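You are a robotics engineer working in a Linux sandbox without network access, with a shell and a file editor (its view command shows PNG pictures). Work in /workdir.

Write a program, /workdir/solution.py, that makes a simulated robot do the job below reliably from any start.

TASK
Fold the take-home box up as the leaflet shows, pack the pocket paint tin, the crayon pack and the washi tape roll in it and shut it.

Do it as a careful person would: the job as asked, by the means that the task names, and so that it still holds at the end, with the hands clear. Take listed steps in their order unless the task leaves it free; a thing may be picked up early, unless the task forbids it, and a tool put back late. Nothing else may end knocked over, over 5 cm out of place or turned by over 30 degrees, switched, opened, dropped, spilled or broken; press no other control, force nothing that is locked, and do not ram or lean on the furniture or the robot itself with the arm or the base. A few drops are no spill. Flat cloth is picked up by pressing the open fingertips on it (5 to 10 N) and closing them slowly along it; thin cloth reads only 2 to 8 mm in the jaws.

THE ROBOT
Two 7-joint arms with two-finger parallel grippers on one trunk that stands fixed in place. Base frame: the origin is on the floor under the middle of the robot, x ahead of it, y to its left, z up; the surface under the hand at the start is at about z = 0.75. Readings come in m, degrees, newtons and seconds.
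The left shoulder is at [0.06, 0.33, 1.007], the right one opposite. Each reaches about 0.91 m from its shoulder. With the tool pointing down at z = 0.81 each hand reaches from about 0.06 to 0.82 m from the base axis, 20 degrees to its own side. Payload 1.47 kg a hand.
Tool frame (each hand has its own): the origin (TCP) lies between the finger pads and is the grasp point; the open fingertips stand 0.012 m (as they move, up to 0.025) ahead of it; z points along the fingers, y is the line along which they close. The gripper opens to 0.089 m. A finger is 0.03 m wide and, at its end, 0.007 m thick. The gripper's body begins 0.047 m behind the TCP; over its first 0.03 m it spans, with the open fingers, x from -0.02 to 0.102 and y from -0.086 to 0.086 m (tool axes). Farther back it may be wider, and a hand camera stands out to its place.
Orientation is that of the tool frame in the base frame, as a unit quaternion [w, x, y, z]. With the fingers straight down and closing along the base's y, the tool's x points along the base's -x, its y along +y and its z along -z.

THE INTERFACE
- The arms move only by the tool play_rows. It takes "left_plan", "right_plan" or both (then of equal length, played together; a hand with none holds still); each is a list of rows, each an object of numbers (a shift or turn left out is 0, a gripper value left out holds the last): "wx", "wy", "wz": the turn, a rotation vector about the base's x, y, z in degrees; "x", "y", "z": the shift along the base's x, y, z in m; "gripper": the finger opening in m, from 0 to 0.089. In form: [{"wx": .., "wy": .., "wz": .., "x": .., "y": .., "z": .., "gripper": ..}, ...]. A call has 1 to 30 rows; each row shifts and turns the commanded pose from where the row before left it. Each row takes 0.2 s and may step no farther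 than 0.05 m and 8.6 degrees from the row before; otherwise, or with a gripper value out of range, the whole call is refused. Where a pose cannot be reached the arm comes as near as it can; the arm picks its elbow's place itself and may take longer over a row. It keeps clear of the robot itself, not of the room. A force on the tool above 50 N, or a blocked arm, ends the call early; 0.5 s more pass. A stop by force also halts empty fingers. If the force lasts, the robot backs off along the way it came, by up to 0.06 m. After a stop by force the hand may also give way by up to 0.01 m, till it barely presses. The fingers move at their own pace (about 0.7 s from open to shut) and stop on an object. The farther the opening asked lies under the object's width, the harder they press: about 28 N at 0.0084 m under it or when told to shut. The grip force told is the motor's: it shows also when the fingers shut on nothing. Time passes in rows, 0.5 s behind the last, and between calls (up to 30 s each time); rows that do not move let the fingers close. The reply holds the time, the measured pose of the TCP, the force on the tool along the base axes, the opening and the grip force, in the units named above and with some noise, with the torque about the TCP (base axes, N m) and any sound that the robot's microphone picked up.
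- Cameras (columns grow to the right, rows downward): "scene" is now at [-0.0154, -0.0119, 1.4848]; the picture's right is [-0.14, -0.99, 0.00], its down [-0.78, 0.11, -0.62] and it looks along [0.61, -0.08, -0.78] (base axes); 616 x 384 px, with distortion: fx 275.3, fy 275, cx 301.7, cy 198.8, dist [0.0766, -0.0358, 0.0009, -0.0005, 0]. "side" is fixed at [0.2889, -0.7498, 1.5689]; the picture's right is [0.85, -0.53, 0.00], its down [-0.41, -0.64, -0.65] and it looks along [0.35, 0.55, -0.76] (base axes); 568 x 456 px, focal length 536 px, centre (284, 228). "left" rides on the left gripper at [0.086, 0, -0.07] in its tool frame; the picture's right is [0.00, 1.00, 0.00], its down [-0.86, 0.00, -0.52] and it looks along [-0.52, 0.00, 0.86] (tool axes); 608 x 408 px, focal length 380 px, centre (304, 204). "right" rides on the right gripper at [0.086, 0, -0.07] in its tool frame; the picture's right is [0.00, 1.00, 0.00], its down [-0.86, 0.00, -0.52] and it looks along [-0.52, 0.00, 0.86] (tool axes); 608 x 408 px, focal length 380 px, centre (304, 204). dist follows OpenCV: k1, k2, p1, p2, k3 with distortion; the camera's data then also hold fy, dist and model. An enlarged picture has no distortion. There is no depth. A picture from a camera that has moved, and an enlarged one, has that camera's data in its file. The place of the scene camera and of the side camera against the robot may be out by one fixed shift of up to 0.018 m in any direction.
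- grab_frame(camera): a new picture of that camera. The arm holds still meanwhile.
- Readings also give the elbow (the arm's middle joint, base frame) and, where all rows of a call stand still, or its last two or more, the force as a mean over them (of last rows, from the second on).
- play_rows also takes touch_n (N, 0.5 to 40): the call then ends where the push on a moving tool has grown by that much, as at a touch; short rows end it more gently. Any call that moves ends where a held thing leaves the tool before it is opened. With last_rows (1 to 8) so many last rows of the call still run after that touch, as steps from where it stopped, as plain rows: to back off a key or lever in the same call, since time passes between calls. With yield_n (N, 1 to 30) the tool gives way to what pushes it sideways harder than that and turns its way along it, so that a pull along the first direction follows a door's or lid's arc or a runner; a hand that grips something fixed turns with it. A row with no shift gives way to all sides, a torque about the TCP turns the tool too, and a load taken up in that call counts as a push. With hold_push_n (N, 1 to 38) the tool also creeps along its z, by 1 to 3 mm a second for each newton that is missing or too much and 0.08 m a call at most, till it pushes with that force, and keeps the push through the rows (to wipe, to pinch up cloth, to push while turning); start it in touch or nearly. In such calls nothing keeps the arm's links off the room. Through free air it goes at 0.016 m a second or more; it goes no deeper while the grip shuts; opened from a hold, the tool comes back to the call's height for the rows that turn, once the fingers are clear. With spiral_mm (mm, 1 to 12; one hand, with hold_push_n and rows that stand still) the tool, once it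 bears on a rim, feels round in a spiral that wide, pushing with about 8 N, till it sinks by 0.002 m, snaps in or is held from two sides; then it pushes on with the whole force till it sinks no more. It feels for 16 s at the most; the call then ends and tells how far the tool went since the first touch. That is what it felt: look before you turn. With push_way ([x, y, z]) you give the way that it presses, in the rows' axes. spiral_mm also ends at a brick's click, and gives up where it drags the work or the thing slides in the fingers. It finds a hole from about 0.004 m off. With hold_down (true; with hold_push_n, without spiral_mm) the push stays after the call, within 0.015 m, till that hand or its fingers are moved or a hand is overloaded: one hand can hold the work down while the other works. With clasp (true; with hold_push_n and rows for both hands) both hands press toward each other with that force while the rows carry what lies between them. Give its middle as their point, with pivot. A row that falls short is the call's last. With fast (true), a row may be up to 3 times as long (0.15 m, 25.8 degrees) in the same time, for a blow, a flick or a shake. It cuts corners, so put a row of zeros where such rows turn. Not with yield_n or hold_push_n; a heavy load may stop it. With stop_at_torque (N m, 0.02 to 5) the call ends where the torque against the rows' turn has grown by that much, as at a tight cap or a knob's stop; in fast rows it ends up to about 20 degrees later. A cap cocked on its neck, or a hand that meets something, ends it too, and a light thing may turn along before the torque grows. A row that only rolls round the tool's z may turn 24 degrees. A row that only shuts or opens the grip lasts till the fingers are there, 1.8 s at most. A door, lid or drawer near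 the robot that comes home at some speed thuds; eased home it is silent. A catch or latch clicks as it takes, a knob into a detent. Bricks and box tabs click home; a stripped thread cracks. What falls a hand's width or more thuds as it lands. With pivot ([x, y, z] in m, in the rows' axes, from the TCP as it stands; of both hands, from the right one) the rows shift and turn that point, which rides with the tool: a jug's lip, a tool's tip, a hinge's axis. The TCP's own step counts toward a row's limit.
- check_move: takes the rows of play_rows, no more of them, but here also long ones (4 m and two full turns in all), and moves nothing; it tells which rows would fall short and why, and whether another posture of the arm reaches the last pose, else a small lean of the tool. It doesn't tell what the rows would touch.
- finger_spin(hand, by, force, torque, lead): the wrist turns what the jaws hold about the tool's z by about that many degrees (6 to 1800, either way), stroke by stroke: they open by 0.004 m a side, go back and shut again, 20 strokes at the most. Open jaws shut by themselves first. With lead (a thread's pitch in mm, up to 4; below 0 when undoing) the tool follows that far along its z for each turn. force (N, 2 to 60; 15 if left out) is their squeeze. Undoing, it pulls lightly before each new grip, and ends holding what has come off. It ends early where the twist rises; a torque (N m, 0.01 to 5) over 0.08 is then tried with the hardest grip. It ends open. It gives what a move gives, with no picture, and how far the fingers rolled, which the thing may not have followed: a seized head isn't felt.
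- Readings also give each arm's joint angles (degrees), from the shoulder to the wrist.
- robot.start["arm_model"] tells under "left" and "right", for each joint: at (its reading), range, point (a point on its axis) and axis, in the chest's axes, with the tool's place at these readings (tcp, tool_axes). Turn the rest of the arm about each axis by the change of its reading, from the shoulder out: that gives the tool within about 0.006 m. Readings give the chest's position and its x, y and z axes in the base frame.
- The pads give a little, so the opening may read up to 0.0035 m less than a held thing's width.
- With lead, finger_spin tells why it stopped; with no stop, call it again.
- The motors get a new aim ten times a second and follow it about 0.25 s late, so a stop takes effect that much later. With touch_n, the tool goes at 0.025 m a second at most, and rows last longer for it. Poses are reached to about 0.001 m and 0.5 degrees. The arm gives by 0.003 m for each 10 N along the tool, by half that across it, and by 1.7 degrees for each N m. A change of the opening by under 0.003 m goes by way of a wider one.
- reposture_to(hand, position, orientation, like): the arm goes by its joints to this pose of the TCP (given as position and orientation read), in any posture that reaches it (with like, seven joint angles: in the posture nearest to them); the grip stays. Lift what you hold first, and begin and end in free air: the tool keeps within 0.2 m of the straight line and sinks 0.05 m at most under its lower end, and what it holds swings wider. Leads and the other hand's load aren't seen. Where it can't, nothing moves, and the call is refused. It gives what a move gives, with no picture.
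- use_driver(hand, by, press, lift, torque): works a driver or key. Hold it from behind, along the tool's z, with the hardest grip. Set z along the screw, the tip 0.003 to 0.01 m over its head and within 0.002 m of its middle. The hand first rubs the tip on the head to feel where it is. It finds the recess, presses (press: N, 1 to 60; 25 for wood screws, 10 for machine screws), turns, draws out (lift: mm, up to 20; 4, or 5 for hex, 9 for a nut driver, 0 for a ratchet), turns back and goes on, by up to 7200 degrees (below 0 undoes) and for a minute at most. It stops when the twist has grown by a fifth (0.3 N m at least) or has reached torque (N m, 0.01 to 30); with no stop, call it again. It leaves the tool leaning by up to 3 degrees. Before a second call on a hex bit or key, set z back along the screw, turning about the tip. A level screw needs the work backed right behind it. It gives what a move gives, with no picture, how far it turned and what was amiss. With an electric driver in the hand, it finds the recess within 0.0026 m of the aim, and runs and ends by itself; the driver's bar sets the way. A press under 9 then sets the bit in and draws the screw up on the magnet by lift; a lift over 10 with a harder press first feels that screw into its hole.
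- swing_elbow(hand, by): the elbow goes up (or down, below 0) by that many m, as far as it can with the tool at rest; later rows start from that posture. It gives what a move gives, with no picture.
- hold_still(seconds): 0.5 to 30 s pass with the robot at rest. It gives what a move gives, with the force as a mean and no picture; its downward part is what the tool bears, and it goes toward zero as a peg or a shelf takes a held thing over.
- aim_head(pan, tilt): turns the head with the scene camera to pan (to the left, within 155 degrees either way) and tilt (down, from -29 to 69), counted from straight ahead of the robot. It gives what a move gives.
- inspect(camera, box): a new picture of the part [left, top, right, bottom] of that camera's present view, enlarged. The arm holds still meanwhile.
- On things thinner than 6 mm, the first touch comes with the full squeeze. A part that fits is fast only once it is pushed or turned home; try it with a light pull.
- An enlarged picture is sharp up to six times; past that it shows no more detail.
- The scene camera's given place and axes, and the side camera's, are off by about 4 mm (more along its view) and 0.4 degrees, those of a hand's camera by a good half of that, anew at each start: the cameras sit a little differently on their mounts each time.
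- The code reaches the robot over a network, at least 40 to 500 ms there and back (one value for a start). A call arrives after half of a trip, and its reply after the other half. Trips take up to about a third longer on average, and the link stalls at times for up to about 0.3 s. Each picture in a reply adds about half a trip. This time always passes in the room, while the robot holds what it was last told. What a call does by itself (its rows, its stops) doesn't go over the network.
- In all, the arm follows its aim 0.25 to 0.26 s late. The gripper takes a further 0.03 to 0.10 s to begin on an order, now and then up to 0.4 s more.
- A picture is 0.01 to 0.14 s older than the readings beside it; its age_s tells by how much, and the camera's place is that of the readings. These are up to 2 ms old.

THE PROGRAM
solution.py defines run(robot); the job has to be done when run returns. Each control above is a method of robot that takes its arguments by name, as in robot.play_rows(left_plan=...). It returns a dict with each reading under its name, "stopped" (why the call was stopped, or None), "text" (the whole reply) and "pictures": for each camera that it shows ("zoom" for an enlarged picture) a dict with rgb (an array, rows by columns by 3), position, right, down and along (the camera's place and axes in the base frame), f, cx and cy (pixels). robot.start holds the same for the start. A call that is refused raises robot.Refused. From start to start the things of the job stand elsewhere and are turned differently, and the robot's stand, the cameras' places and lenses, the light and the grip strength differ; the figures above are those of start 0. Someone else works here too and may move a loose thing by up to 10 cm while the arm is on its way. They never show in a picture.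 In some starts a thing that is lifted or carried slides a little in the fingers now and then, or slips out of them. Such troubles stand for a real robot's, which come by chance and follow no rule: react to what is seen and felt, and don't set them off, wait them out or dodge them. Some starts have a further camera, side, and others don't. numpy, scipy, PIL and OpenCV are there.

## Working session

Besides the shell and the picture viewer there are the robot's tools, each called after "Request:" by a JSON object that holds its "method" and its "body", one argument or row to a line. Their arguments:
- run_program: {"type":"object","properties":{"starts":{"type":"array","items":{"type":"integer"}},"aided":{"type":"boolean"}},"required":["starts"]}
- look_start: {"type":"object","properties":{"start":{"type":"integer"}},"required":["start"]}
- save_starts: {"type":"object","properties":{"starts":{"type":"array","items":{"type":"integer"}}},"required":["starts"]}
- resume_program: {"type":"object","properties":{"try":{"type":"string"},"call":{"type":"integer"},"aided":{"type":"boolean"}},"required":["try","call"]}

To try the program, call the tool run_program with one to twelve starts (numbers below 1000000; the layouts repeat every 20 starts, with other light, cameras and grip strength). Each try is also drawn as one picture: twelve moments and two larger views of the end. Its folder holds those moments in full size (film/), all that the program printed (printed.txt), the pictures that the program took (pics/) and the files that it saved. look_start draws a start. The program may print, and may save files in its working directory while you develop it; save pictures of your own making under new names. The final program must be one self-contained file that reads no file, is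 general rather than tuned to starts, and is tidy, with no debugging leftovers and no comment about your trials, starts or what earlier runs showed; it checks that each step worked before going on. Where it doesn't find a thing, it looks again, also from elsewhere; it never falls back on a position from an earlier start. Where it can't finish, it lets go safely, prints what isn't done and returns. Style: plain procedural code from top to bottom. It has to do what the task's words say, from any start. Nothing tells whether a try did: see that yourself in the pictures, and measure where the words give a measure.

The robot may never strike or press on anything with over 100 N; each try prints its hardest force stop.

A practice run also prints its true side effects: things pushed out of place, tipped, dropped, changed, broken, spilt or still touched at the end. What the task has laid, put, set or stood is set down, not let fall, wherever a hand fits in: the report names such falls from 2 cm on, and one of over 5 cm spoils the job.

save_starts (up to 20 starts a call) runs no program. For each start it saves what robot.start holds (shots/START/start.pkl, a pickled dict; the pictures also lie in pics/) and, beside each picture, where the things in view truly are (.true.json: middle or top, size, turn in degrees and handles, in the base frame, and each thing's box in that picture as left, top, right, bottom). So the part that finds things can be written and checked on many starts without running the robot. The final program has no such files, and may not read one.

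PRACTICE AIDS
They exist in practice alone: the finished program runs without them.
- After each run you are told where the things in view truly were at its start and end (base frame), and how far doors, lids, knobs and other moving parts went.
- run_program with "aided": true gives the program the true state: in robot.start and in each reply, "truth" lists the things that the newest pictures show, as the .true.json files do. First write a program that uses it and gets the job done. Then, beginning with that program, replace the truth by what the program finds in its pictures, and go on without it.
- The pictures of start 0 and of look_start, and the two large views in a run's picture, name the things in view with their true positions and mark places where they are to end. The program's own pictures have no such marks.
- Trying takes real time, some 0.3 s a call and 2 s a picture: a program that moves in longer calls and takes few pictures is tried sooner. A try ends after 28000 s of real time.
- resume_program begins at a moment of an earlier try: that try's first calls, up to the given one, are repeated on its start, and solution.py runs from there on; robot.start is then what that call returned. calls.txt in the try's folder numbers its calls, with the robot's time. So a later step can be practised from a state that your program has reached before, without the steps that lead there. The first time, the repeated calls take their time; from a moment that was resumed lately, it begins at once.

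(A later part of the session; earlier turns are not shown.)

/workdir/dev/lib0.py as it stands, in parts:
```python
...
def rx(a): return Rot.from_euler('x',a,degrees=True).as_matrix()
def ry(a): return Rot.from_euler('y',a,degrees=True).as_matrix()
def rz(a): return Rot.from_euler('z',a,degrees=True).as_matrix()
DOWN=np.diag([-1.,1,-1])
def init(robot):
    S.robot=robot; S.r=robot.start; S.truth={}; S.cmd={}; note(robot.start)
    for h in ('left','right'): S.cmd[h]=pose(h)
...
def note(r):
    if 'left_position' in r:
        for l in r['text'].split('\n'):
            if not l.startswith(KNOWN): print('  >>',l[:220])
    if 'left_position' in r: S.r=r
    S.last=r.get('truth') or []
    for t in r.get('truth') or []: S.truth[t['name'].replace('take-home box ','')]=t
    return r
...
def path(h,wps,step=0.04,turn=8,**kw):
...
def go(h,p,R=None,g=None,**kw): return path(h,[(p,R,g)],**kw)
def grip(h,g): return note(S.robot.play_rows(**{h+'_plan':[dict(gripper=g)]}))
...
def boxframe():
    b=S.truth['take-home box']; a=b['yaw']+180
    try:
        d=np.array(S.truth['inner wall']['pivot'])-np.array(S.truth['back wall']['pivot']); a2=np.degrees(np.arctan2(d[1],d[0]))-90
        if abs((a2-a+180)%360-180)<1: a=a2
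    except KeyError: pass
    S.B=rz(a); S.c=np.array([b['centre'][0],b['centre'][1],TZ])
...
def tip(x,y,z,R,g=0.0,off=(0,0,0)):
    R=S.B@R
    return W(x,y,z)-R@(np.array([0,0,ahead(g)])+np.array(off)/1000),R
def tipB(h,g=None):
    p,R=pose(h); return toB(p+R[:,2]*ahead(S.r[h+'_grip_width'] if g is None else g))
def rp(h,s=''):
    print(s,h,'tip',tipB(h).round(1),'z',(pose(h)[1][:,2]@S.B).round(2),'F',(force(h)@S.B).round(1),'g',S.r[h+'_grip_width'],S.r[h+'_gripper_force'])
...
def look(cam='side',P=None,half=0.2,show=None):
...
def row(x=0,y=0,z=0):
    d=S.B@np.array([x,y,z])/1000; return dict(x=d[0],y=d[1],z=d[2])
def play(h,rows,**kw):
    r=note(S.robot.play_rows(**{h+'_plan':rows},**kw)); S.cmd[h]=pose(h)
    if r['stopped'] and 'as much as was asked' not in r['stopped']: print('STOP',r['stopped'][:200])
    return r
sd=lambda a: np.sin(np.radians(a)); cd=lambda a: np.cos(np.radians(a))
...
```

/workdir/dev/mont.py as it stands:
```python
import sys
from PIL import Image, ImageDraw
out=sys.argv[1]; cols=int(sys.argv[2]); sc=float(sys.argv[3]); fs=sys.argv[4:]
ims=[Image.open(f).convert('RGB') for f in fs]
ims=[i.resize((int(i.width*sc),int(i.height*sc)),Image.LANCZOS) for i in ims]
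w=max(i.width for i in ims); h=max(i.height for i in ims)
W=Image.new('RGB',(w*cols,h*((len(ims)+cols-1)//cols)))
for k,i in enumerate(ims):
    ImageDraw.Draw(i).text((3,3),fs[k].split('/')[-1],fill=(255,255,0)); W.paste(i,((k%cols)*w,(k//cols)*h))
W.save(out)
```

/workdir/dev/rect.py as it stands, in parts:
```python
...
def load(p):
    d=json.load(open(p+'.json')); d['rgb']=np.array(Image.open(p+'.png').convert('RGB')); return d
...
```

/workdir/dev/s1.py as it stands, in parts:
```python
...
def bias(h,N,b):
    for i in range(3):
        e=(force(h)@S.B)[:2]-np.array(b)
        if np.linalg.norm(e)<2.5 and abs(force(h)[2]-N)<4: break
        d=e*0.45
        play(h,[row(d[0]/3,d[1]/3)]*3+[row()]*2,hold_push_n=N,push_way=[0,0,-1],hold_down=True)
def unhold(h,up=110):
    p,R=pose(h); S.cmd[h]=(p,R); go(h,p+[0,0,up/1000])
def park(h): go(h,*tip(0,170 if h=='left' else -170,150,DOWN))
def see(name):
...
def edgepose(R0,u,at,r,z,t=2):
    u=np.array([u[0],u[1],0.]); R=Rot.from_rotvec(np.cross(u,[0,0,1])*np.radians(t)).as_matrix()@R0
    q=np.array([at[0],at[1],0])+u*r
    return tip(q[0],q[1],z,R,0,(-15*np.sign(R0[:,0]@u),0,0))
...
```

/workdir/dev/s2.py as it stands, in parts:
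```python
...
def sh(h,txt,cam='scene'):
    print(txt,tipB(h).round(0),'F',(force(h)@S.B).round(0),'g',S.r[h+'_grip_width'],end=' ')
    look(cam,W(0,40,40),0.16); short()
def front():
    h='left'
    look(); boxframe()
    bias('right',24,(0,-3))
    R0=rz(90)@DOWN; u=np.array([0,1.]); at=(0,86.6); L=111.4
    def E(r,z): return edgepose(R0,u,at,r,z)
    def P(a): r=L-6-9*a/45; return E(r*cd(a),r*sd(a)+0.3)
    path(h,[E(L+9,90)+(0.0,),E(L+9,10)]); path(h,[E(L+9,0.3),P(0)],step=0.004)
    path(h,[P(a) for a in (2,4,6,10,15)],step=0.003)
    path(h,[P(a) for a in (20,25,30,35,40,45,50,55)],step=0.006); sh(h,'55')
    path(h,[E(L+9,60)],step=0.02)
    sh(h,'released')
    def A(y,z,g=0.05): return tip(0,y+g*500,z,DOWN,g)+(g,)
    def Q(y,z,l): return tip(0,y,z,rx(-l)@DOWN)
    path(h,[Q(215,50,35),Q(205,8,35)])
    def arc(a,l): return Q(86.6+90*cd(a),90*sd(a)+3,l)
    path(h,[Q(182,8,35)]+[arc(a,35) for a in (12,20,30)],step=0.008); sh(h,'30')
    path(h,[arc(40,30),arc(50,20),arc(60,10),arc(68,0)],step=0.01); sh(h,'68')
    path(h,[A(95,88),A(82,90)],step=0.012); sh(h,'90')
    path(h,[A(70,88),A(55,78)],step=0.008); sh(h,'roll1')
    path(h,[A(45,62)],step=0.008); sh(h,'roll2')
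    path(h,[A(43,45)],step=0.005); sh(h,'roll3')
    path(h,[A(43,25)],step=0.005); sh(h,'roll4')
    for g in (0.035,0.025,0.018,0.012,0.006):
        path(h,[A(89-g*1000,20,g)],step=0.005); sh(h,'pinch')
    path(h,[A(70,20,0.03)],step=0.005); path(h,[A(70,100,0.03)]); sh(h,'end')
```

```bash
cd /workdir; ls runs/031_start17/pics; python dev/mont.py pics/m.png 3 0.8 $(ls runs/031_start17/pics/*zoom*.png | sed -n '2,10p')
```

```text
146_zoom.json
146_zoom.png
147_scene.json
147_scene.png
149_scene.json
149_scene.png
150_zoom.json
150_zoom.png
152_zoom.json
152_zoom.png
154_zoom.json
154_zoom.png
156_zoom.json
156_zoom.png
158_zoom.json
158_zoom.png
161_zoom.json
161_zoom.png
163_zoom.json
163_zoom.png
166_zoom.json
166_zoom.png
168_zoom.json
168_zoom.png
171_zoom.json
171_zoom.png
```

View /workdir/pics/m.png

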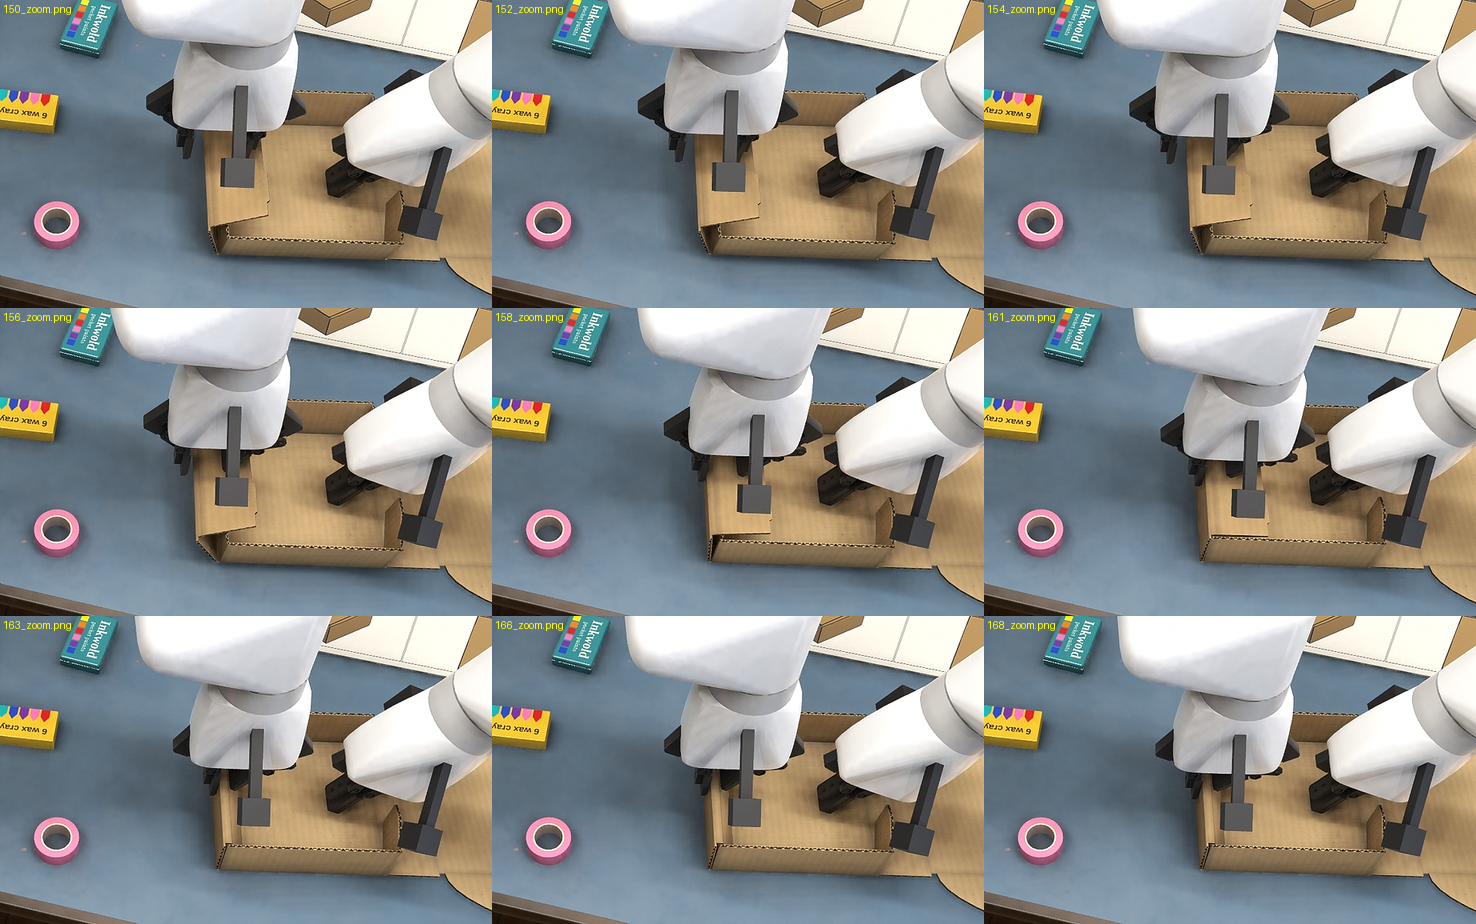

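```bash
cd /workdir; cat > dev/t.py <<'EOF'
def run(robot):
    init(robot); note(robot.grab_frame(camera='scene')); boxframe()
    h='left'
    def A(y,z,g=0.05,x=-35,l=20): return tip(x,y+g*500,z,ry(-l)@DOWN,g)+(g,)
    path(h,[A(45,60)],step=0.008); sh(h,'r2')
    path(h,[A(46,45),A(50,36,0.04)],step=0.004); sh(h,'r3')
    path(h,[A(58,28,0.031),A(66,24,0.023),A(73,22,0.015)],step=0.004); sh(h,'pinch')
    path(h,[A(80,22,0.005)],step=0.004); grip(h,0.005); sh(h,'pinch')
    h='right'; unhold(h,70)
    R=rx(45)@DOWN
    path(h,[tip(45,30,90,R),tip(45,79,72,R)]); sh(h,'above')
    go(h,*tip(45,79,50,R),touch_n=4); sh(h,'touch')
    for N in (12,20,28,36):
        play(h,[row()]*4,hold_push_n=N,push_way=[0,0,-1]); sh(h,N)
    unhold(h,30); go(h,*tip(20,-60,120,rx(25)@DOWN))
    h='left'
    path(h,[A(70,22,0.03)],step=0.005); sh(h,'opened'); path(h,[A(70,100,0.03)]); sh(h,'end')
EOF
cat dev/lib0.py dev/s1.py dev/s2.py dev/t.py > solution.py
```

```text
(no output)
```

Request:
{"method": "resume_program", "body": {
  "try": "029_start17",
  "call": 121,
  "aided": true
}}

```text
start 17: the program ran to its end; ended at 232 s after 30 calls; force stops 0; side effects: kit box front is still touched; kit box inner is still touched; picture: runs/032_start17/film.png
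truly, at the start (base frame, m): take-home box middle [0.426, -0.091, 0.751], turned -176.0 degrees; pocket paint tin middle [0.6, 0.184, 0.759], turned 176.0 degrees; take-home box inside top [0.426, -0.093, 0.753], turned -176.0 degrees; crayon pack middle [0.458, 0.234, 0.759], turned 96.0 degrees; washi tape roll middle [0.328, 0.152, 0.759], turned -96.0 degrees; take-home box left side middle [0.534, -0.083, 0.751], turned to -0.0 degrees (shut 90.0, open 0.0); take-home box back wall middle [0.434, -0.204, 0.751], turned to -0.0 degrees (shut 90.0, open 0.0); take-home box front wall middle [0.418, 0.022, 0.751], turned to -0.0 degrees (shut 90.0, open 0.0); take-home box right side middle [0.318, -0.098, 0.751], turned to -0.0 degrees (shut 90.0, open 0.0); take-home box left back ear middle [0.542, -0.196, 0.751], turned to 0.0 degrees (shut 90.0, open 0.0); take-home box left front ear middle [0.526, 0.029, 0.751], turned to -0.0 degrees (shut 90.0, open 0.0); take-home box wall top middle [0.416, 0.052, 0.751], turned to -0.0 degrees (shut 90.0, open 0.0); take-home box right back ear middle [0.326, -0.211, 0.751], turned to 0.0 degrees (shut 90.0, open 0.0); take-home box inner wall middle [0.414, 0.081, 0.751], turned to -0.0 degrees (shut 90.0, open 0.0); take-home box right front ear middle [0.311, 0.014, 0.751], turned to -0.0 degrees (shut 90.0, open 0.0); box leaflet middle [0.721, -0.187, 0.883], turned -88.0 degrees
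truly, at the end (base frame, m): take-home box middle [0.432, -0.066, 0.806], turned -168.0 degrees; pocket paint tin middle [0.6, 0.184, 0.759], turned 176.0 degrees; take-home box inside top [0.433, -0.067, 0.807], turned -168.0 degrees; crayon pack middle [0.458, 0.234, 0.759], turned 96.0 degrees; washi tape roll middle [0.328, 0.152, 0.759], turned -96.0 degrees; take-home box right front ear middle [0.37, 0.0, 0.855], turned to 89.4 degrees (shut 90.0, open 0.0); take-home box wall top middle [0.425, 0.009, 0.876], turned to 48.5 degrees (shut 90.0, open 0.0); take-home box inner wall middle [0.425, -0.004, 0.854], turned to 99.7 degrees (shut 90.0, open 0.0); take-home box front wall middle [0.42, 0.015, 0.848], turned to 87.6 degrees (shut 90.0, open 0.0); take-home box left back ear middle [0.505, -0.144, 0.81], turned to 79.8 degrees (shut 90.0, open 0.0); take-home box right side middle [0.357, -0.087, 0.843], turned to 88.0 degrees (shut 90.0, open 0.0); take-home box right back ear middle [0.401, -0.166, 0.824], turned to 80.4 degrees (shut 90.0, open 0.0); take-home box back wall middle [0.453, -0.175, 0.786], turned to 1.9 degrees (shut 90.0, open 0.0); take-home box left side middle [0.517, -0.052, 0.822], turned to 88.0 degrees (shut 90.0, open 0.0); take-home box lid middle [0.474, -0.28, 0.773], turned to 2.1 degrees (shut 90.0, open 0.0); take-home box left lid wing middle [0.57, -0.263, 0.761], turned to 0.0 degrees (shut 90.0, open 0.0)
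truly, parts that move: take-home box left side turns from 90 (shut) to 0 (open) degrees: -0 at the start, -0 to 88.1 on the way, 88 at the end; take-home box back wall turns from 90 (shut) to 0 (open) degrees: -0 at the start, -1 to 1.9 on the way, 1.9 at the end; take-home box front wall turns from 90 (shut) to 0 (open) degrees: -0 at the start, -0 to 91.3 on the way, 87.6 at the end; take-home box right side turns from 90 (shut) to 0 (open) degrees: -0 at the start, -0 to 88.1 on the way, 88 at the end; take-home box left back ear turns from 90 (shut) to 0 (open) degrees: 0 at the start, 0 to 80.1 on the way, 79.8 at the end; take-home box left front ear turns from 90 (shut) to 0 (open) degrees: -0 at the start, -0 to 98.2 on the way, 89.4 at the end; take-home box wall top turns from 90 (shut) to 0 (open) degrees: -0 at the start, -0 to 63.8 on the way, 48.5 at the end; take-home box right back ear turns from 90 (shut) to 0 (open) degrees: 0 at the start, 0 to 80.6 on the way, 80.4 at the end
r2 [-34.  70.  60.] F [ 3. -0.  3.] g 0.0502  A=91 B=62 C=34 sF=85 sN=85 efF=96 efN=96 ebF=80 ebN=81 [0.438, -0.082, 0.751] -168.0 0
r3 [-36.  70.  35.] F [-1. -1.  3.] g 0.0408  A=89 B=56 C=77 sF=86 sN=86 efF=92 efN=92 ebF=80 ebN=81 [0.438, -0.082, 0.751] -168.0 0
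pinch [-36.  80.  23.] F [-1.  1.  5.] g 0.0167  A=89 B=62 C=107 sF=88 sN=88 efF=90 efN=90 ebF=80 ebN=81 [0.438, -0.082, 0.751] -168.0 0
pinch [-35.  83.  20.] F [1. 2. 1.] g 0.0091  A=90 B=63 C=116 sF=88 sN=88 efF=90 efN=90 ebF=80 ebN=81 [0.438, -0.082, 0.751] -168.0 0
above [39. 81. 60.] F [1. 1. 0.] g 0.0  A=90 B=63 C=117 sF=88 sN=88 efF=90 efN=90 ebF=80 ebN=81 [0.438, -0.083, 0.752] -168.0 0
touch [39. 80. 58.] F [-2. -1.  2.] g 0.0  A=90 B=63 C=117 sF=88 sN=88 efF=90 efN=90 ebF=80 ebN=81 [0.438, -0.083, 0.752] -168.0 0
12 [40. 80. 57.] F [-3. -4. 10.] g 0.0  A=90 B=63 C=117 sF=88 sN=88 efF=90 efN=90 ebF=80 ebN=81 bk=-1 [0.439, -0.082, 0.752] -168.0 0
20 [40. 80. 56.] F [-5. -5. 21.] g 0.0  A=90 B=64 C=116 sF=88 sN=88 efF=90 efN=90 ebF=80 ebN=81 bk=-1 [0.439, -0.082, 0.752] -168.0 1
28 [40. 77. 39.] F [-0. -5.  2.] g 0.0  A=90 B=64 C=116 sF=88 sN=88 efF=90 efN=90 ebF=80 ebN=81 [0.439, -0.081, 0.752] -167.0 0
36 [41. 77. 14.] F [ 1. -5.  3.] g 0.0  A=90 B=64 C=116 sF=88 sN=88 efF=90 efN=90 ebF=80 ebN=81 [0.439, -0.08, 0.752] -167.0 0
opened [-36.  85.  22.] F [-0.  1.  1.] g 0.03  A=88 B=51 C=102 sF=88 sN=88 efF=89 efN=89 ebF=80 ebN=80 [0.435, -0.072, 0.752] -169.0 0
end [-35.  86. 100.] F [-1.  1. -1.] g 0.03  A=88 B=48 C=100 sF=88 sN=88 efF=89 efN=89 ebF=80 ebN=80 bk=2 lid=2 [0.432, -0.066, 0.806] -168.0 13
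```

```bash
cd /workdir; python - <<'EOF'
s=open('dev/s1.py').read()
s=s.replace("go(h,p+[0,0,up/1000])\n","go(h,p+[0,0,up/1000]); play(h,[row()]*2)\n")
open('dev/s1.py','w').write(s)
EOF
cat > dev/t.py <<'EOF'
def run(robot):
    init(robot); note(robot.grab_frame(camera='scene')); boxframe()
    h='left'
    def A(y,z,g=0.05,x=-35,l=20): return tip(x,y+g*500,z,ry(-l)@DOWN,g)+(g,)
    path(h,[A(45,60)],step=0.008)
    path(h,[A(46,45),A(50,36,0.04)],step=0.004)
    path(h,[A(58,28,0.031),A(66,24,0.023),A(73,22,0.015)],step=0.004)
    path(h,[A(78,20,0.0095)],step=0.004); grip(h,0.0095); sh(h,'pinch')
    h='right'; unhold(h,70)
    R=rx(45)@DOWN
    path(h,[tip(60,20,70,R)]); note(robot.grab_frame(camera='right')); note(robot.inspect(camera='right',box=[304,100,608,304]))
    path(h,[tip(45,87,72,R)]); sh(h,'above')
    go(h,*tip(45,87,50,R),touch_n=4); sh(h,'touch')
    for N in (12,20,28,36):
        play(h,[row()]*4,hold_push_n=N,push_way=[0,0,-1]); sh(h,N); rp('left')
        if tipB(h)[2]<50: break
    unhold(h,30); go(h,*tip(60,20,70,R)); note(robot.inspect(camera='right',box=[304,100,608,304]))
    h='left'
    path(h,[A(70,22,0.03)],step=0.005); sh(h,'opened')
EOF
cat dev/lib0.py dev/s1.py dev/s2.py dev/t.py > solution.py
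```

```text
(no output)
```

Request:
{"method": "resume_program", "body": {
  "try": "029_start17",
  "call": 121,
  "aided": true
}}

```text
start 17: the program ran to its end; ended at 234 s after 31 calls; force stops 0; side effects: kit box front is still touched; kit box inner is still touched; picture: runs/033_start17/film.png
truly, at the start (base frame, m): take-home box middle [0.426, -0.091, 0.751], turned -176.0 degrees; pocket paint tin middle [0.6, 0.184, 0.759], turned 176.0 degrees; take-home box inside top [0.426, -0.093, 0.753], turned -176.0 degrees; crayon pack middle [0.458, 0.234, 0.759], turned 96.0 degrees; washi tape roll middle [0.328, 0.152, 0.759], turned -96.0 degrees; take-home box left side middle [0.534, -0.083, 0.751], turned to -0.0 degrees (shut 90.0, open 0.0); take-home box back wall middle [0.434, -0.204, 0.751], turned to -0.0 degrees (shut 90.0, open 0.0); take-home box front wall middle [0.418, 0.022, 0.751], turned to -0.0 degrees (shut 90.0, open 0.0); take-home box right side middle [0.318, -0.098, 0.751], turned to -0.0 degrees (shut 90.0, open 0.0); take-home box left back ear middle [0.542, -0.196, 0.751], turned to 0.0 degrees (shut 90.0, open 0.0); take-home box left front ear middle [0.526, 0.029, 0.751], turned to -0.0 degrees (shut 90.0, open 0.0); take-home box wall top middle [0.416, 0.052, 0.751], turned to -0.0 degrees (shut 90.0, open 0.0); take-home box right back ear middle [0.326, -0.211, 0.751], turned to 0.0 degrees (shut 90.0, open 0.0); take-home box inner wall middle [0.414, 0.081, 0.751], turned to -0.0 degrees (shut 90.0, open 0.0); take-home box right front ear middle [0.311, 0.014, 0.751], turned to -0.0 degrees (shut 90.0, open 0.0); box leaflet middle [0.721, -0.187, 0.883], turned -88.0 degrees
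truly, at the end (base frame, m): take-home box middle [0.435, -0.072, 0.751], turned -169.0 degrees; pocket paint tin middle [0.6, 0.184, 0.759], turned 176.0 degrees; take-home box inside top [0.436, -0.074, 0.753], turned -169.0 degrees; crayon pack middle [0.458, 0.234, 0.759], turned 96.0 degrees; washi tape roll middle [0.328, 0.152, 0.759], turned -96.0 degrees; take-home box right front ear middle [0.367, 0.0, 0.779], turned to 89.4 degrees (shut 90.0, open 0.0); take-home box inner wall middle [0.422, -0.003, 0.785], turned to 96.7 degrees (shut 90.0, open 0.0); take-home box wall top middle [0.419, 0.012, 0.807], turned to 56.8 degrees (shut 90.0, open 0.0); take-home box front wall middle [0.419, 0.014, 0.778], turned to 87.9 degrees (shut 90.0, open 0.0); take-home box left side middle [0.516, -0.056, 0.778], turned to 88.4 degrees (shut 90.0, open 0.0); take-home box right side middle [0.355, -0.088, 0.778], turned to 88.4 degrees (shut 90.0, open 0.0); take-home box left back ear middle [0.505, -0.149, 0.779], turned to 79.9 degrees (shut 90.0, open 0.0); take-home box back wall middle [0.457, -0.183, 0.751], turned to 0.0 degrees (shut 90.0, open 0.0); take-home box right back ear middle [0.4, -0.169, 0.779], turned to 80.5 degrees (shut 90.0, open 0.0); take-home box left lid wing middle [0.574, -0.274, 0.752], turned to 0.0 degrees (shut 90.0, open 0.0); take-home box lid middle [0.478, -0.289, 0.751], turned to -0.0 degrees (shut 90.0, open 0.0)
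truly, parts that move: take-home box left side turns from 90 (shut) to 0 (open) degrees: -0 at the start, -0 to 88.6 on the way, 88.4 at the end; take-home box back wall turns from 90 (shut) to 0 (open) degrees: -0 at the start, -1.4 to 0.2 on the way, 0 at the end; take-home box front wall turns from 90 (shut) to 0 (open) degrees: -0 at the start, -0 to 91.3 on the way, 87.9 at the end; take-home box right side turns from 90 (shut) to 0 (open) degrees: -0 at the start, -0 to 88.6 on the way, 88.4 at the end; take-home box left back ear turns from 90 (shut) to 0 (open) degrees: 0 at the start, 0 to 80.1 on the way, 79.9 at the end; take-home box left front ear turns from 90 (shut) to 0 (open) degrees: -0 at the start, -0 to 98.2 on the way, 89.4 at the end; take-home box wall top turns from 90 (shut) to 0 (open) degrees: -0 at the start, -0 to 74.9 on the way, 56.8 at the end; take-home box right back ear turns from 90 (shut) to 0 (open) degrees: 0 at the start, 0 to 80.6 on the way, 80.5 at the end
STOP left stopped in row 1 (left hand): the held thing left the tool; the commanded pose is now the measured one
pinch [-35.  83.  19.] F [ 2. -1.  0.] g 0.0095  A=90 B=63 C=117 sF=88 sN=88 efF=90 efN=90 ebF=80 ebN=81 [0.438, -0.082, 0.751] -168.0 0
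above [45. 89. 73.] F [-1.  1.  0.] g 0.0  A=90 B=62 C=117 sF=88 sN=88 efF=90 efN=90 ebF=80 ebN=81 [0.438, -0.082, 0.752] -168.0 0
touch [45. 88. 61.] F [1. 0. 0.] g 0.0  A=90 B=62 C=117 sF=88 sN=88 efF=90 efN=90 ebF=80 ebN=81 [0.438, -0.082, 0.751] -168.0 0
12 [46. 89. 60.] F [-1. -1. 12.] g 0.0  A=90 B=62 C=117 sF=88 sN=88 efF=90 efN=90 ebF=80 ebN=81 [0.438, -0.082, 0.752] -168.0 0
 left tip [-35.5  83.   19.3] z [ 0.34 -0.   -0.94] F [ 1.5  0.2 -1.2] g 0.0091 2.0
20 [46. 90. 59.] F [-4. -1. 20.] g 0.0  A=90 B=62 C=117 sF=88 sN=88 efF=90 efN=90 ebF=80 ebN=81 [0.438, -0.082, 0.752] -168.0 0
 left tip [-35.4  83.1  19.3] z [ 0.34 -0.   -0.94] F [ 1.2 -0.9 -1.4] g 0.0091 2.5
28 [46. 91. 58.] F [-6. -0. 28.] g 0.0  A=90 B=67 C=113 sF=88 sN=88 efF=90 efN=90 ebF=80 ebN=81 bk=-1 [0.438, -0.082, 0.752] -168.0 1
 left tip [-35.3  83.4  19.2] z [ 0.34 -0.   -0.94] F [ 1.7  0.  -0.8] g 0.0091 2.7
36 [47. 91. 58.] F [-8. -2. 36.] g 0.0  A=90 B=75 C=105 sF=89 sN=89 efF=90 efN=90 ebF=80 ebN=81 bk=-1 [0.438, -0.082, 0.753] -168.0 1
 left tip [-35.2  83.6  19.2] z [ 0.34 -0.   -0.94] F [ 2.4  2.5 -0.6] g 0.0099 3.2
opened [-35.  85.  21.] F [-0. -0.  1.] g 0.0302  A=88 B=57 C=97 sF=88 sN=88 efF=89 efN=89 ebF=80 ebN=80 [0.435, -0.072, 0.751] -169.0 0
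```

```bash
cd /workdir; ls runs/033_start17/pics | grep png; python dev/mont.py pics/m.png 2 1.0 $(python - <<'EOF'
import glob,json
fs=sorted(glob.glob('/workdir/runs/033_start17/pics/*.png'))
out=[f for f in fs if '_right' in f or ('zoom' in f and json.load(open(f[:-4]+'.json'))['position'][2]<1.1)]
print(' '.join(out))
EOF
)
```

```text
151_zoom.png
152_scene.png
158_scene.png
159_zoom.png
163_right.png
164_zoom.png
166_zoom.png
168_zoom.png
171_zoom.png
173_zoom.png
175_zoom.png
177_zoom.png
181_zoom.png
184_zoom.png
```

View /workdir/pics/m.png

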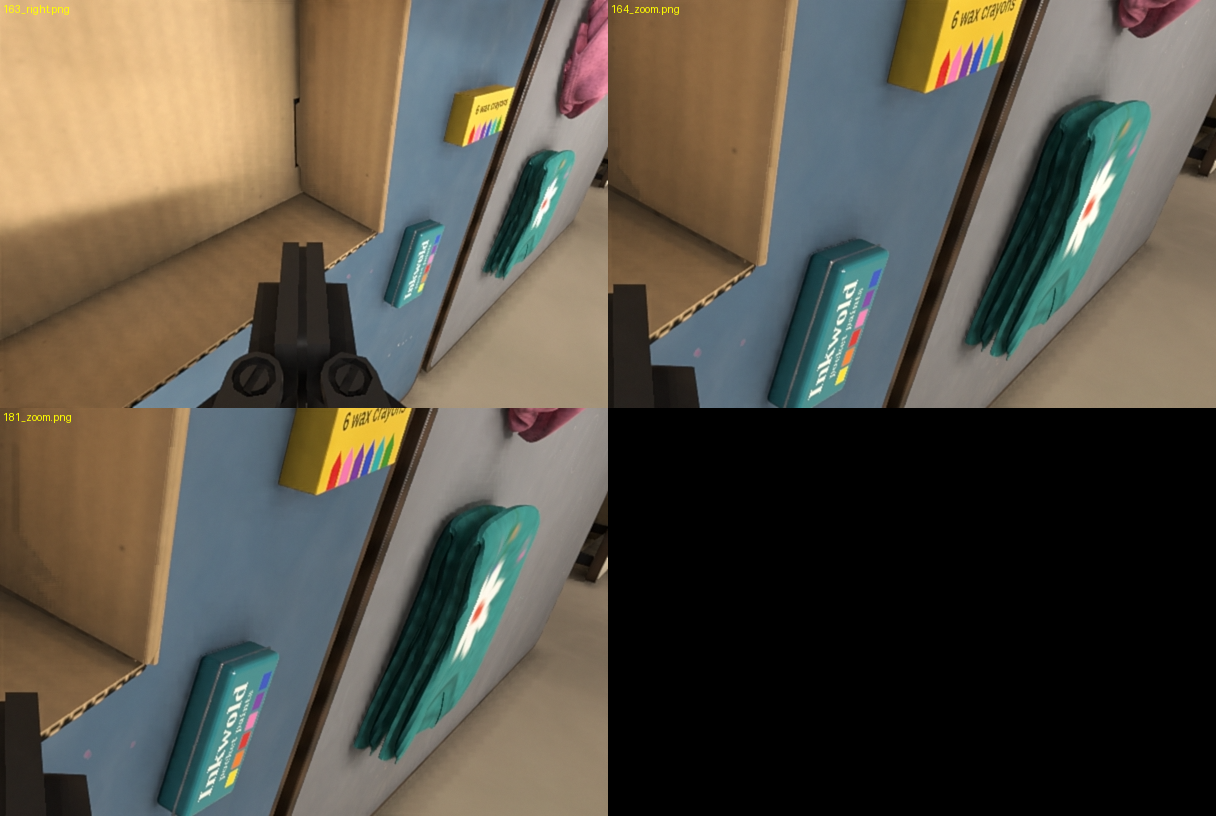

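```bash
cd /workdir; python - <<'EOF'
s=open('dev/s2.py').read()
a=s.index("def front():")
s=s[:a]+'''def front(beta=124):
    h='left'
    look(); boxframe()
    bias('right',24,(0,-3))
    R0=rz(90)@DOWN; u=np.array([0,1.]); at=(0,86.6); L=111.4
    def E(r,z): return edgepose(R0,u,at,r,z)
    def P(a): r=L-6-9*a/45; return E(r*cd(a),r*sd(a)+0.3)
    path(h,[E(L+9,90)+(0.0,),E(L+9,10)]); play(h,[row()]*2); path(h,[E(L+9,0.3),P(0)],step=0.004)
    path(h,[P(a) for a in (2,4,6,10,15)],step=0.003)
    path(h,[P(20),P(25),P(29)]+[E(y-86.6,z) for y,z in ((160,46),(140,43),(beta,42))],step=0.006); sh(h,'crease')
    path(h,[E(L-10,60)],step=0.02)
    sh(h,'released')
def roll():
    h='left'
    def Q(y,z,l,g=0.0): 
        R=rx(-l)@DOWN; return tip(0,y+g*500*cd(l),z-g*500*sd(l),R,g)+(g,)
    path(h,[Q(195,50,35),Q(180,14,35)])
    def arc(a,l,g=0.0,r=70): return Q(86.6+r*cd(a),r*sd(a)+1.5,l,g)
    path(h,[Q(162,14,35)]+[arc(a,35,0,73) for a in (16,24,32,42,52)],step=0.006); sh(h,'52')
    path(h,[arc(60,38,0.012),arc(70,40,0.024),arc(80,40,0.036),arc(90,40,0.036)],step=0.006); sh(h,'90')
    def V(yi,zi,zo,yo=88):
        return Q(yi,zi,np.degrees(np.arctan2(zi-zo,yo-yi)),np.hypot(zi-zo,yo-yi)/1000)
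    path(h,[arc(100,40,0.036),Q(60,67,38,0.036)],step=0.005); sh(h,'A90')
    path(h,[V(54,60,39)],step=0.004); sh(h,'85')
    path(h,[V(52,50,33)],step=0.004); sh(h,'100')
    path(h,[V(57,37,28)],step=0.004); sh(h,'130')
    path(h,[V(62,32,27),V(66.5,29,26)],step=0.003); sh(h,'155')
    path(h,[V(72,26,25)],step=0.003); grip(h,0.016); sh(h,'168')
    path(h,[Q(80,24,0,0.006)],step=0.003); grip(h,0.006); sh(h,'180')
    path(h,[Q(72,24,0,0.022)],step=0.005); sh(h,'opened')
'''
open('dev/s2.py','w').write(s)
EOF
cat > dev/t.py <<'EOF'
def run(robot):
    init(robot); note(robot.grab_frame(camera='scene')); boxframe()
    front(); roll()
EOF
cat dev/lib0.py dev/s1.py dev/s2.py dev/t.py > solution.py
```

```text
(no output)
```

Request:
{"method": "resume_program", "body": {
  "try": "024_start17",
  "call": 97,
  "aided": true
}}

```text
start 17: the program ran to its end; ended at 211 s after 37 calls; force stops 0; side effects: kit box is still touched; picture: runs/034_start17/film.png
truly, at the start (base frame, m): take-home box middle [0.426, -0.091, 0.751], turned -176.0 degrees; pocket paint tin middle [0.6, 0.184, 0.759], turned 176.0 degrees; take-home box inside top [0.426, -0.093, 0.753], turned -176.0 degrees; crayon pack middle [0.458, 0.234, 0.759], turned 96.0 degrees; washi tape roll middle [0.328, 0.152, 0.759], turned -96.0 degrees; take-home box left side middle [0.534, -0.083, 0.751], turned to -0.0 degrees (shut 90.0, open 0.0); take-home box back wall middle [0.434, -0.204, 0.751], turned to -0.0 degrees (shut 90.0, open 0.0); take-home box front wall middle [0.418, 0.022, 0.751], turned to -0.0 degrees (shut 90.0, open 0.0); take-home box right side middle [0.318, -0.098, 0.751], turned to -0.0 degrees (shut 90.0, open 0.0); take-home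 box left back ear middle [0.542, -0.196, 0.751], turned to 0.0 degrees (shut 90.0, open 0.0); take-home box left front ear middle [0.526, 0.029, 0.751], turned to -0.0 degrees (shut 90.0, open 0.0); take-home box wall top middle [0.416, 0.052, 0.751], turned to -0.0 degrees (shut 90.0, open 0.0); take-home box right back ear middle [0.326, -0.211, 0.751], turned to 0.0 degrees (shut 90.0, open 0.0); take-home box inner wall middle [0.414, 0.081, 0.751], turned to -0.0 degrees (shut 90.0, open 0.0); take-home box right front ear middle [0.311, 0.014, 0.751], turned to -0.0 degrees (shut 90.0, open 0.0); box leaflet middle [0.721, -0.187, 0.883], turned -88.0 degrees
truly, at the end (base frame, m): take-home box middle [0.438, -0.082, 0.751], turned -168.0 degrees; pocket paint tin middle [0.6, 0.184, 0.759], turned 176.0 degrees; take-home box inside top [0.438, -0.083, 0.753], turned -168.0 degrees; crayon pack middle [0.458, 0.234, 0.759], turned 96.0 degrees; washi tape roll middle [0.328, 0.152, 0.759], turned -96.0 degrees; take-home box front wall middle [0.415, 0.029, 0.752], turned to 0.6 degrees (shut 90.0, open 0.0); take-home box right front ear middle [0.366, -0.007, 0.781], turned to 79.9 degrees (shut 90.0, open 0.0); take-home box left front ear middle [0.474, 0.016, 0.781], turned to 80.5 degrees (shut 90.0, open 0.0); take-home box left back ear middle [0.51, -0.157, 0.781], turned to 80.1 degrees (shut 90.0, open 0.0); take-home box back wall middle [0.461, -0.193, 0.751], turned to 0.2 degrees (shut 90.0, open 0.0); take-home box right back ear middle [0.402, -0.179, 0.78], turned to 80.6 degrees (shut 90.0, open 0.0); take-home box inner wall middle [0.407, 0.068, 0.78], turned to 54.1 degrees (shut 90.0, open 0.0); take-home box wall top middle [0.409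, 0.058, 0.753], turned to 19.8 degrees (shut 90.0, open 0.0); take-home box left side middle [0.521, -0.065, 0.778], turned to 83.9 degrees (shut 90.0, open 0.0); take-home box right side middle [0.356, -0.099, 0.778], turned to 84.8 degrees (shut 90.0, open 0.0); take-home box lid middle [0.483, -0.298, 0.752], turned to -0.2 degrees (shut 90.0, open 0.0)
truly, parts that move: take-home box left side turns from 90 (shut) to 0 (open) degrees: -0 at the start, -0 to 83.9 on the way, 83.9 at the end; take-home box back wall turns from 90 (shut) to 0 (open) degrees: -0 at the start, -0 to 0.2 on the way, 0.2 at the end; take-home box front wall turns from 90 (shut) to 0 (open) degrees: -0 at the start, -0.2 to 6.3 on the way, 0.6 at the end; take-home box right side turns from 90 (shut) to 0 (open) degrees: -0 at the start, -0 to 84.8 on the way, 84.8 at the end; take-home box left back ear turns from 90 (shut) to 0 (open) degrees: 0 at the start, 0 to 80.1 on the way, 80.1 at the end; take-home box left front ear turns from 90 (shut) to 0 (open) degrees: -0 at the start, -0 to 80.6 on the way, 80.5 at the end; take-home box wall top turns from 90 (shut) to 0 (open) degrees: -0 at the start, -0 to 39.9 on the way, 19.8 at the end; take-home box right back ear turns from 90 (shut) to 0 (open) degrees: 0 at the start, 0 to 80.6 on the way, 80.6 at the end
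crease [ -0. 135.  48.] F [-2. -3.  9.] g 0.0001  B=24 C=98 sF=84 sN=85 efF=80 efN=80 ebF=80 ebN=81 [0.438, -0.082, 0.751] -168.0 0
released [ -0. 204.  60.] F [-0. -0. -0.] g 0.0001  B=15 C=51 sF=84 sN=85 efF=80 efN=80 ebF=80 ebN=81 [0.438, -0.082, 0.751] -168.0 0
52 [ -1. 134.  59.] F [-1.  1.  0.] g 0.0001  A=4 B=29 C=71 sF=84 sN=85 efF=80 efN=80 ebF=80 ebN=81 [0.438, -0.082, 0.751] -168.0 0
90 [  0. 101.  61.] F [0. 1. 1.] g 0.036  A=6 B=36 C=87 sF=84 sN=85 efF=80 efN=80 ebF=80 ebN=81 [0.438, -0.082, 0.751] -168.0 0
A90 [-0. 75. 57.] F [1. 2. 1.] g 0.036  A=5 B=40 C=97 sF=84 sN=85 efF=80 efN=80 ebF=80 ebN=81 [0.438, -0.082, 0.751] -168.0 0
85 [-0. 73. 50.] F [-0. -1. -0.] g 0.0397  A=1 B=20 C=54 sF=84 sN=85 efF=80 efN=80 ebF=80 ebN=81 [0.438, -0.082, 0.751] -168.0 0
100 [-1. 71. 42.] F [ 0. -0. -0.] g 0.0397  A=1 B=20 C=54 sF=84 sN=85 efF=80 efN=80 ebF=80 ebN=81 [0.438, -0.082, 0.751] -168.0 0
130 [-1. 73. 34.] F [ 1.  1. -0.] g 0.0324  A=1 B=20 C=54 sF=84 sN=85 efF=80 efN=80 ebF=80 ebN=81 [0.438, -0.082, 0.751] -168.0 0
155 [-1. 78. 28.] F [ 1.  0. -0.] g 0.0215  A=1 B=20 C=54 sF=84 sN=85 efF=80 efN=80 ebF=80 ebN=81 [0.438, -0.082, 0.751] -168.0 0
168 [-1. 81. 26.] F [ 0.  0. -1.] g 0.0156  A=1 B=20 C=54 sF=84 sN=85 efF=80 efN=80 ebF=80 ebN=81 [0.438, -0.082, 0.751] -168.0 0
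180 [-1. 85. 26.] F [-0. -0.  0.] g 0.0052  A=1 B=20 C=54 sF=84 sN=85 efF=80 efN=80 ebF=80 ebN=81 [0.438, -0.082, 0.751] -168.0 0
opened [-1. 85. 25.] F [-0. -0. -0.] g 0.022  A=1 B=20 C=54 sF=84 sN=85 efF=80 efN=80 ebF=80 ebN=81 [0.438, -0.082, 0.751] -168.0 0
```

```bash
cd /workdir; sed -n 108,116p runs/029_start17/calls.txt; python - <<'EOF'
s=open('dev/s2.py').read()
a=s.index("def front(")
s=s[:a]+'''def Q(y,z,l,g=0.0):
    R=rx(-l)@DOWN; return tip(0,y+g*500*cd(l),z-g*500*sd(l),R,g)+(g,)
def arc(a,l,r,g=0.0): return Q(86.6+r*cd(a),r*sd(a)+1.5,l,g)
def front():
    h='left'
    look(); boxframe()
    bias('right',24,(0,-3))
    R0=rz(90)@DOWN; u=np.array([0,1.]); at=(0,86.6); L=111.4
    def E(r,z): return edgepose(R0,u,at,r,z)
    def P(a): r=L-6-9*a/45; return E(r*cd(a),r*sd(a)+0.3)
    path(h,[E(L+9,90)+(0.0,),E(L+9,10)]); play(h,[row()]*2); path(h,[E(L+9,0.3),P(0)],step=0.004)
    path(h,[P(a) for a in (2,4,6,10,15)],step=0.003)
    path(h,[P(a) for a in (20,25,30,35,40,45,50,55)],step=0.006); sh(h,'55')
    path(h,[E(L+9,60)],step=0.02)
    sh(h,'released')
    path(h,[Q(215,50,35),Q(205,8,35)])
    path(h,[Q(182,8,35)]+[arc(a,35,91) for a in (12,20,30)]+[arc(40,30,91),arc(50,20,91),arc(60,10,91),arc(68,0,91)],step=0.008); sh(h,'68')
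def crease():
    h='left'
    path(h,[Q(115,68,0)],step=0.004); sh(h,'c1')
    path(h,[Q(110,51,0)],step=0.004); sh(h,'c2')
    path(h,[Q(135,65,10),Q(175,60,30)],step=0.01); sh(h,'released')
def raise_():
    h='left'
    path(h,[Q(165,25,35),Q(150,7,35),Q(132,7,35)],step=0.012)
    path(h,[arc(a,l,44) for a,l in ((15,35),(30,35),(45,35),(60,30),(75,20))]+[Q(93,42,15)],step=0.006); sh(h,'up')
    path(h,[Q(150,45,35)],step=0.012); sh(h,'released')
def roll():
    h='left'
    path(h,[Q(140,66,45,0.036)],step=0.02)
    path(h,[arc(a,l,69,0.036) for a,l in ((66,50),(76,50),(86,50),(96,46))],step=0.006); sh(h,'96')
    def V(yi,zi,zo,yo=88):
        return Q(yi,zi,np.degrees(np.arctan2(zi-zo,yo-yi)),np.hypot(zi-zo,yo-yi)/1000)
    path(h,[Q(60,67,42,0.036)],step=0.005); sh(h,'A90')
    path(h,[V(54,60,39)],step=0.004); sh(h,'85')
    path(h,[V(52,50,33)],step=0.004); sh(h,'100')
    path(h,[V(57,37,28)],step=0.004); sh(h,'130')
    path(h,[V(62,32,27),V(66.5,29,26)],step=0.003); sh(h,'155')
    path(h,[V(72,26,25)],step=0.003); grip(h,0.016); sh(h,'168')
    path(h,[Q(80,24,0,0.006)],step=0.003); grip(h,0.006); sh(h,'180')
    path(h,[Q(72,24,0,0.022)],step=0.005); sh(h,'opened')
'''
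open('dev/s2.py','w').write(s)
EOF
cat > dev/t.py <<'EOF'
def run(robot):
    init(robot); note(robot.grab_frame(camera='scene')); boxframe()
    front(); crease(); raise_(); roll()
EOF
cat dev/lib0.py dev/s1.py dev/s2.py dev/t.py > solution.py
```

```text
108 180.2 s inspect
109 181.9 s play_rows
110 182.2 s inspect
111 187.4 s play_rows
112 190.0 s play_rows
113 190.3 s inspect
114 192.9 s play_rows
115 193.2 s inspect
116 195.1 s play_rows
```

Request:
{"method": "resume_program", "body": {
  "try": "024_start17",
  "call": 97,
  "aided": true
}}

```text
start 17: the program ran to its end; ended at 234 s after 49 calls; force stops 0; side effects: kit box is still touched; kit box inner is still touched; picture: runs/035_start17/film.png
truly, at the start (base frame, m): take-home box middle [0.426, -0.091, 0.751], turned -176.0 degrees; pocket paint tin middle [0.6, 0.184, 0.759], turned 176.0 degrees; take-home box inside top [0.426, -0.093, 0.753], turned -176.0 degrees; crayon pack middle [0.458, 0.234, 0.759], turned 96.0 degrees; washi tape roll middle [0.328, 0.152, 0.759], turned -96.0 degrees; take-home box left side middle [0.534, -0.083, 0.751], turned to -0.0 degrees (shut 90.0, open 0.0); take-home box back wall middle [0.434, -0.204, 0.751], turned to -0.0 degrees (shut 90.0, open 0.0); take-home box front wall middle [0.418, 0.022, 0.751], turned to -0.0 degrees (shut 90.0, open 0.0); take-home box right side middle [0.318, -0.098, 0.751], turned to -0.0 degrees (shut 90.0, open 0.0); take-home box left back ear middle [0.542, -0.196, 0.751], turned to 0.0 degrees (shut 90.0, open 0.0); take-home box left front ear middle [0.526, 0.029, 0.751], turned to -0.0 degrees (shut 90.0, open 0.0); take-home box wall top middle [0.416, 0.052, 0.751], turned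 to -0.0 degrees (shut 90.0, open 0.0); take-home box right back ear middle [0.326, -0.211, 0.751], turned to 0.0 degrees (shut 90.0, open 0.0); take-home box inner wall middle [0.414, 0.081, 0.751], turned to -0.0 degrees (shut 90.0, open 0.0); take-home box right front ear middle [0.311, 0.014, 0.751], turned to -0.0 degrees (shut 90.0, open 0.0); box leaflet middle [0.721, -0.187, 0.883], turned -88.0 degrees
truly, at the end (base frame, m): take-home box middle [0.439, -0.083, 0.751], turned -169.0 degrees; pocket paint tin middle [0.6, 0.184, 0.759], turned 176.0 degrees; take-home box inside top [0.439, -0.085, 0.753], turned -169.0 degrees; crayon pack middle [0.458, 0.234, 0.759], turned 96.0 degrees; washi tape roll middle [0.328, 0.152, 0.759], turned -96.0 degrees; take-home box wall top middle [0.422, -0.001, 0.804], turned to 97.3 degrees (shut 90.0, open 0.0); take-home box front wall middle [0.422, 0.002, 0.778], turned to 88.9 degrees (shut 90.0, open 0.0); take-home box inner wall middle [0.425, -0.013, 0.779], turned to 62.4 degrees (shut 90.0, open 0.0); take-home box right front ear middle [0.372, -0.012, 0.778], turned to 89.6 degrees (shut 90.0, open 0.0); take-home box left front ear middle [0.473, 0.009, 0.777], turned to 89.6 degrees (shut 90.0, open 0.0); take-home box left back ear middle [0.508, -0.159, 0.777], turned to 80.0 degrees (shut 90.0, open 0.0); take-home box right back ear middle [0.405, -0.18, 0.777], turned to 80.5 degrees (shut 90.0, open 0.0); take-home box back wall middle [0.462, -0.194, 0.752], turned to 0.3 degrees (shut 90.0, open 0.0); take-home box left side middle [0.518, -0.067, 0.778], turned to 91.1 degrees (shut 90.0, open 0.0); take-home box right side middle [0.36, -0.099, 0.778], turned to 90.9 degrees (shut 90.0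, open 0.0); take-home box lid middle [0.483, -0.3, 0.752], turned to -0.3 degrees (shut 90.0, open 0.0)
truly, parts that move: take-home box left side turns from 90 (shut) to 0 (open) degrees: -0 at the start, -0 to 91.2 on the way, 91.1 at the end; take-home box back wall turns from 90 (shut) to 0 (open) degrees: -0 at the start, -0 to 0.3 on the way, 0.3 at the end; take-home box front wall turns from 90 (shut) to 0 (open) degrees: -0 at the start, -0 to 91.8 on the way, 88.9 at the end; take-home box right side turns from 90 (shut) to 0 (open) degrees: -0 at the start, -0 to 91 on the way, 90.9 at the end; take-home box left back ear turns from 90 (shut) to 0 (open) degrees: 0 at the start, 0 to 80.1 on the way, 80 at the end; take-home box left front ear turns from 90 (shut) to 0 (open) degrees: -0 at the start, -0 to 106.8 on the way, 89.6 at the end; take-home box wall top turns from 90 (shut) to 0 (open) degrees: -0 at the start, -0 to 101.1 on the way, 97.3 at the end; take-home box right back ear turns from 90 (shut) to 0 (open) degrees: 0 at the start, 0 to 80.6 on the way, 80.5 at the end
55 [ -1. 157.  78.] F [-0.  2.  0.] g 0.0001  A=21 B=52 C=15 sF=84 sN=85 efF=80 efN=80 ebF=80 ebN=81 [0.438, -0.082, 0.751] -168.0 0
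released [  0. 223.  61.] F [-0. -0. -0.] g 0.0001  A=4 B=23 C=1 sF=84 sN=85 efF=80 efN=80 ebF=80 ebN=81 [0.438, -0.082, 0.751] -168.0 0
68 [ -1. 121.  86.] F [-0.  2.  2.] g 0.0001  A=49 B=47 C=11 sF=83 sN=83 efF=81 efN=82 ebF=80 ebN=81 [0.438, -0.082, 0.751] -168.0 0
c1 [ -0. 115.  69.] F [-1.  2.  3.] g 0.0001  A=41 B=71 C=13 sF=83 sN=83 efF=81 efN=80 ebF=80 ebN=81 [0.438, -0.082, 0.751] -168.0 0
c2 [ -0. 110.  51.] F [2. 2. 3.] g 0.0001  A=30 B=101 C=13 sF=83 sN=83 efF=81 efN=80 ebF=80 ebN=81 [0.438, -0.082, 0.751] -168.0 0
released [ -1. 174.  59.] F [-0. -0. -1.] g 0.0001  A=22 B=51 C=4 sF=83 sN=83 efF=81 efN=80 ebF=80 ebN=81 [0.438, -0.082, 0.751] -168.0 0
up [-1. 93. 44.] F [-3.  5.  4.] g 0.0001  A=92 B=50 C=4 sF=81 sN=81 efF=101 efN=101 ebF=80 ebN=81 [0.439, -0.085, 0.751] -169.0 0
released [ -1. 150.  46.] F [ 0.  0. -0.] g 0.0001  A=46 B=50 C=4 sF=81 sN=81 efF=80 efN=80 ebF=80 ebN=81 [0.439, -0.085, 0.751] -169.0 0
96 [-1. 92. 56.] F [1. 1. 2.] g 0.0359  A=72 B=67 C=5 sF=80 sN=80 efF=86 efN=85 ebF=80 ebN=81 [0.439, -0.084, 0.751] -169.0 0
A90 [-2. 74. 54.] F [-1.  0.  1.] g 0.0359  A=86 B=67 C=6 sF=81 sN=81 efF=100 efN=100 ebF=80 ebN=81 [0.439, -0.084, 0.751] -169.0 0
85 [-2. 71. 50.] F [-2.  0.  4.] g 0.041  A=91 B=72 C=9 sF=84 sN=84 efF=107 efN=107 ebF=80 ebN=81 [0.439, -0.084, 0.751] -169.0 0
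100 [-2. 70. 45.] F [-3.  2.  8.] g 0.0418  A=91 B=81 C=14 sF=89 sN=89 efF=106 efN=106 ebF=80 ebN=81 [0.439, -0.084, 0.751] -169.0 0
STOP left stopped in row 2 (left hand): the held thing left the tool; the commanded pose is now the measured one
130 [-1. 72. 35.] F [ 0. -1.  4.] g 0.0327  A=90 B=98 C=26 sF=91 sN=91 efF=91 efN=91 ebF=80 ebN=81 [0.439, -0.084, 0.751] -169.0 0
155 [-1. 75. 29.] F [-1. -3.  5.] g 0.022  A=90 B=98 C=54 sF=91 sN=91 efF=90 efN=90 ebF=80 ebN=81 [0.439, -0.084, 0.751] -169.0 0
168 [-0. 77. 29.] F [-2. -6.  5.] g 0.0186  A=89 B=98 C=61 sF=91 sN=91 efF=90 efN=90 ebF=80 ebN=81 [0.439, -0.084, 0.751] -169.0 0
180 [-0. 78. 29.] F [-1. -7.  9.] g 0.0186  A=89 B=97 C=63 sF=91 sN=91 efF=90 efN=90 ebF=80 ebN=81 [0.439, -0.083, 0.751] -169.0 0
opened [ 0. 79. 25.] F [ 0. -6.  4.] g 0.0238  A=89 B=97 C=62 sF=91 sN=91 efF=90 efN=90 ebF=80 ebN=81 [0.439, -0.083, 0.751] -169.0 0
```

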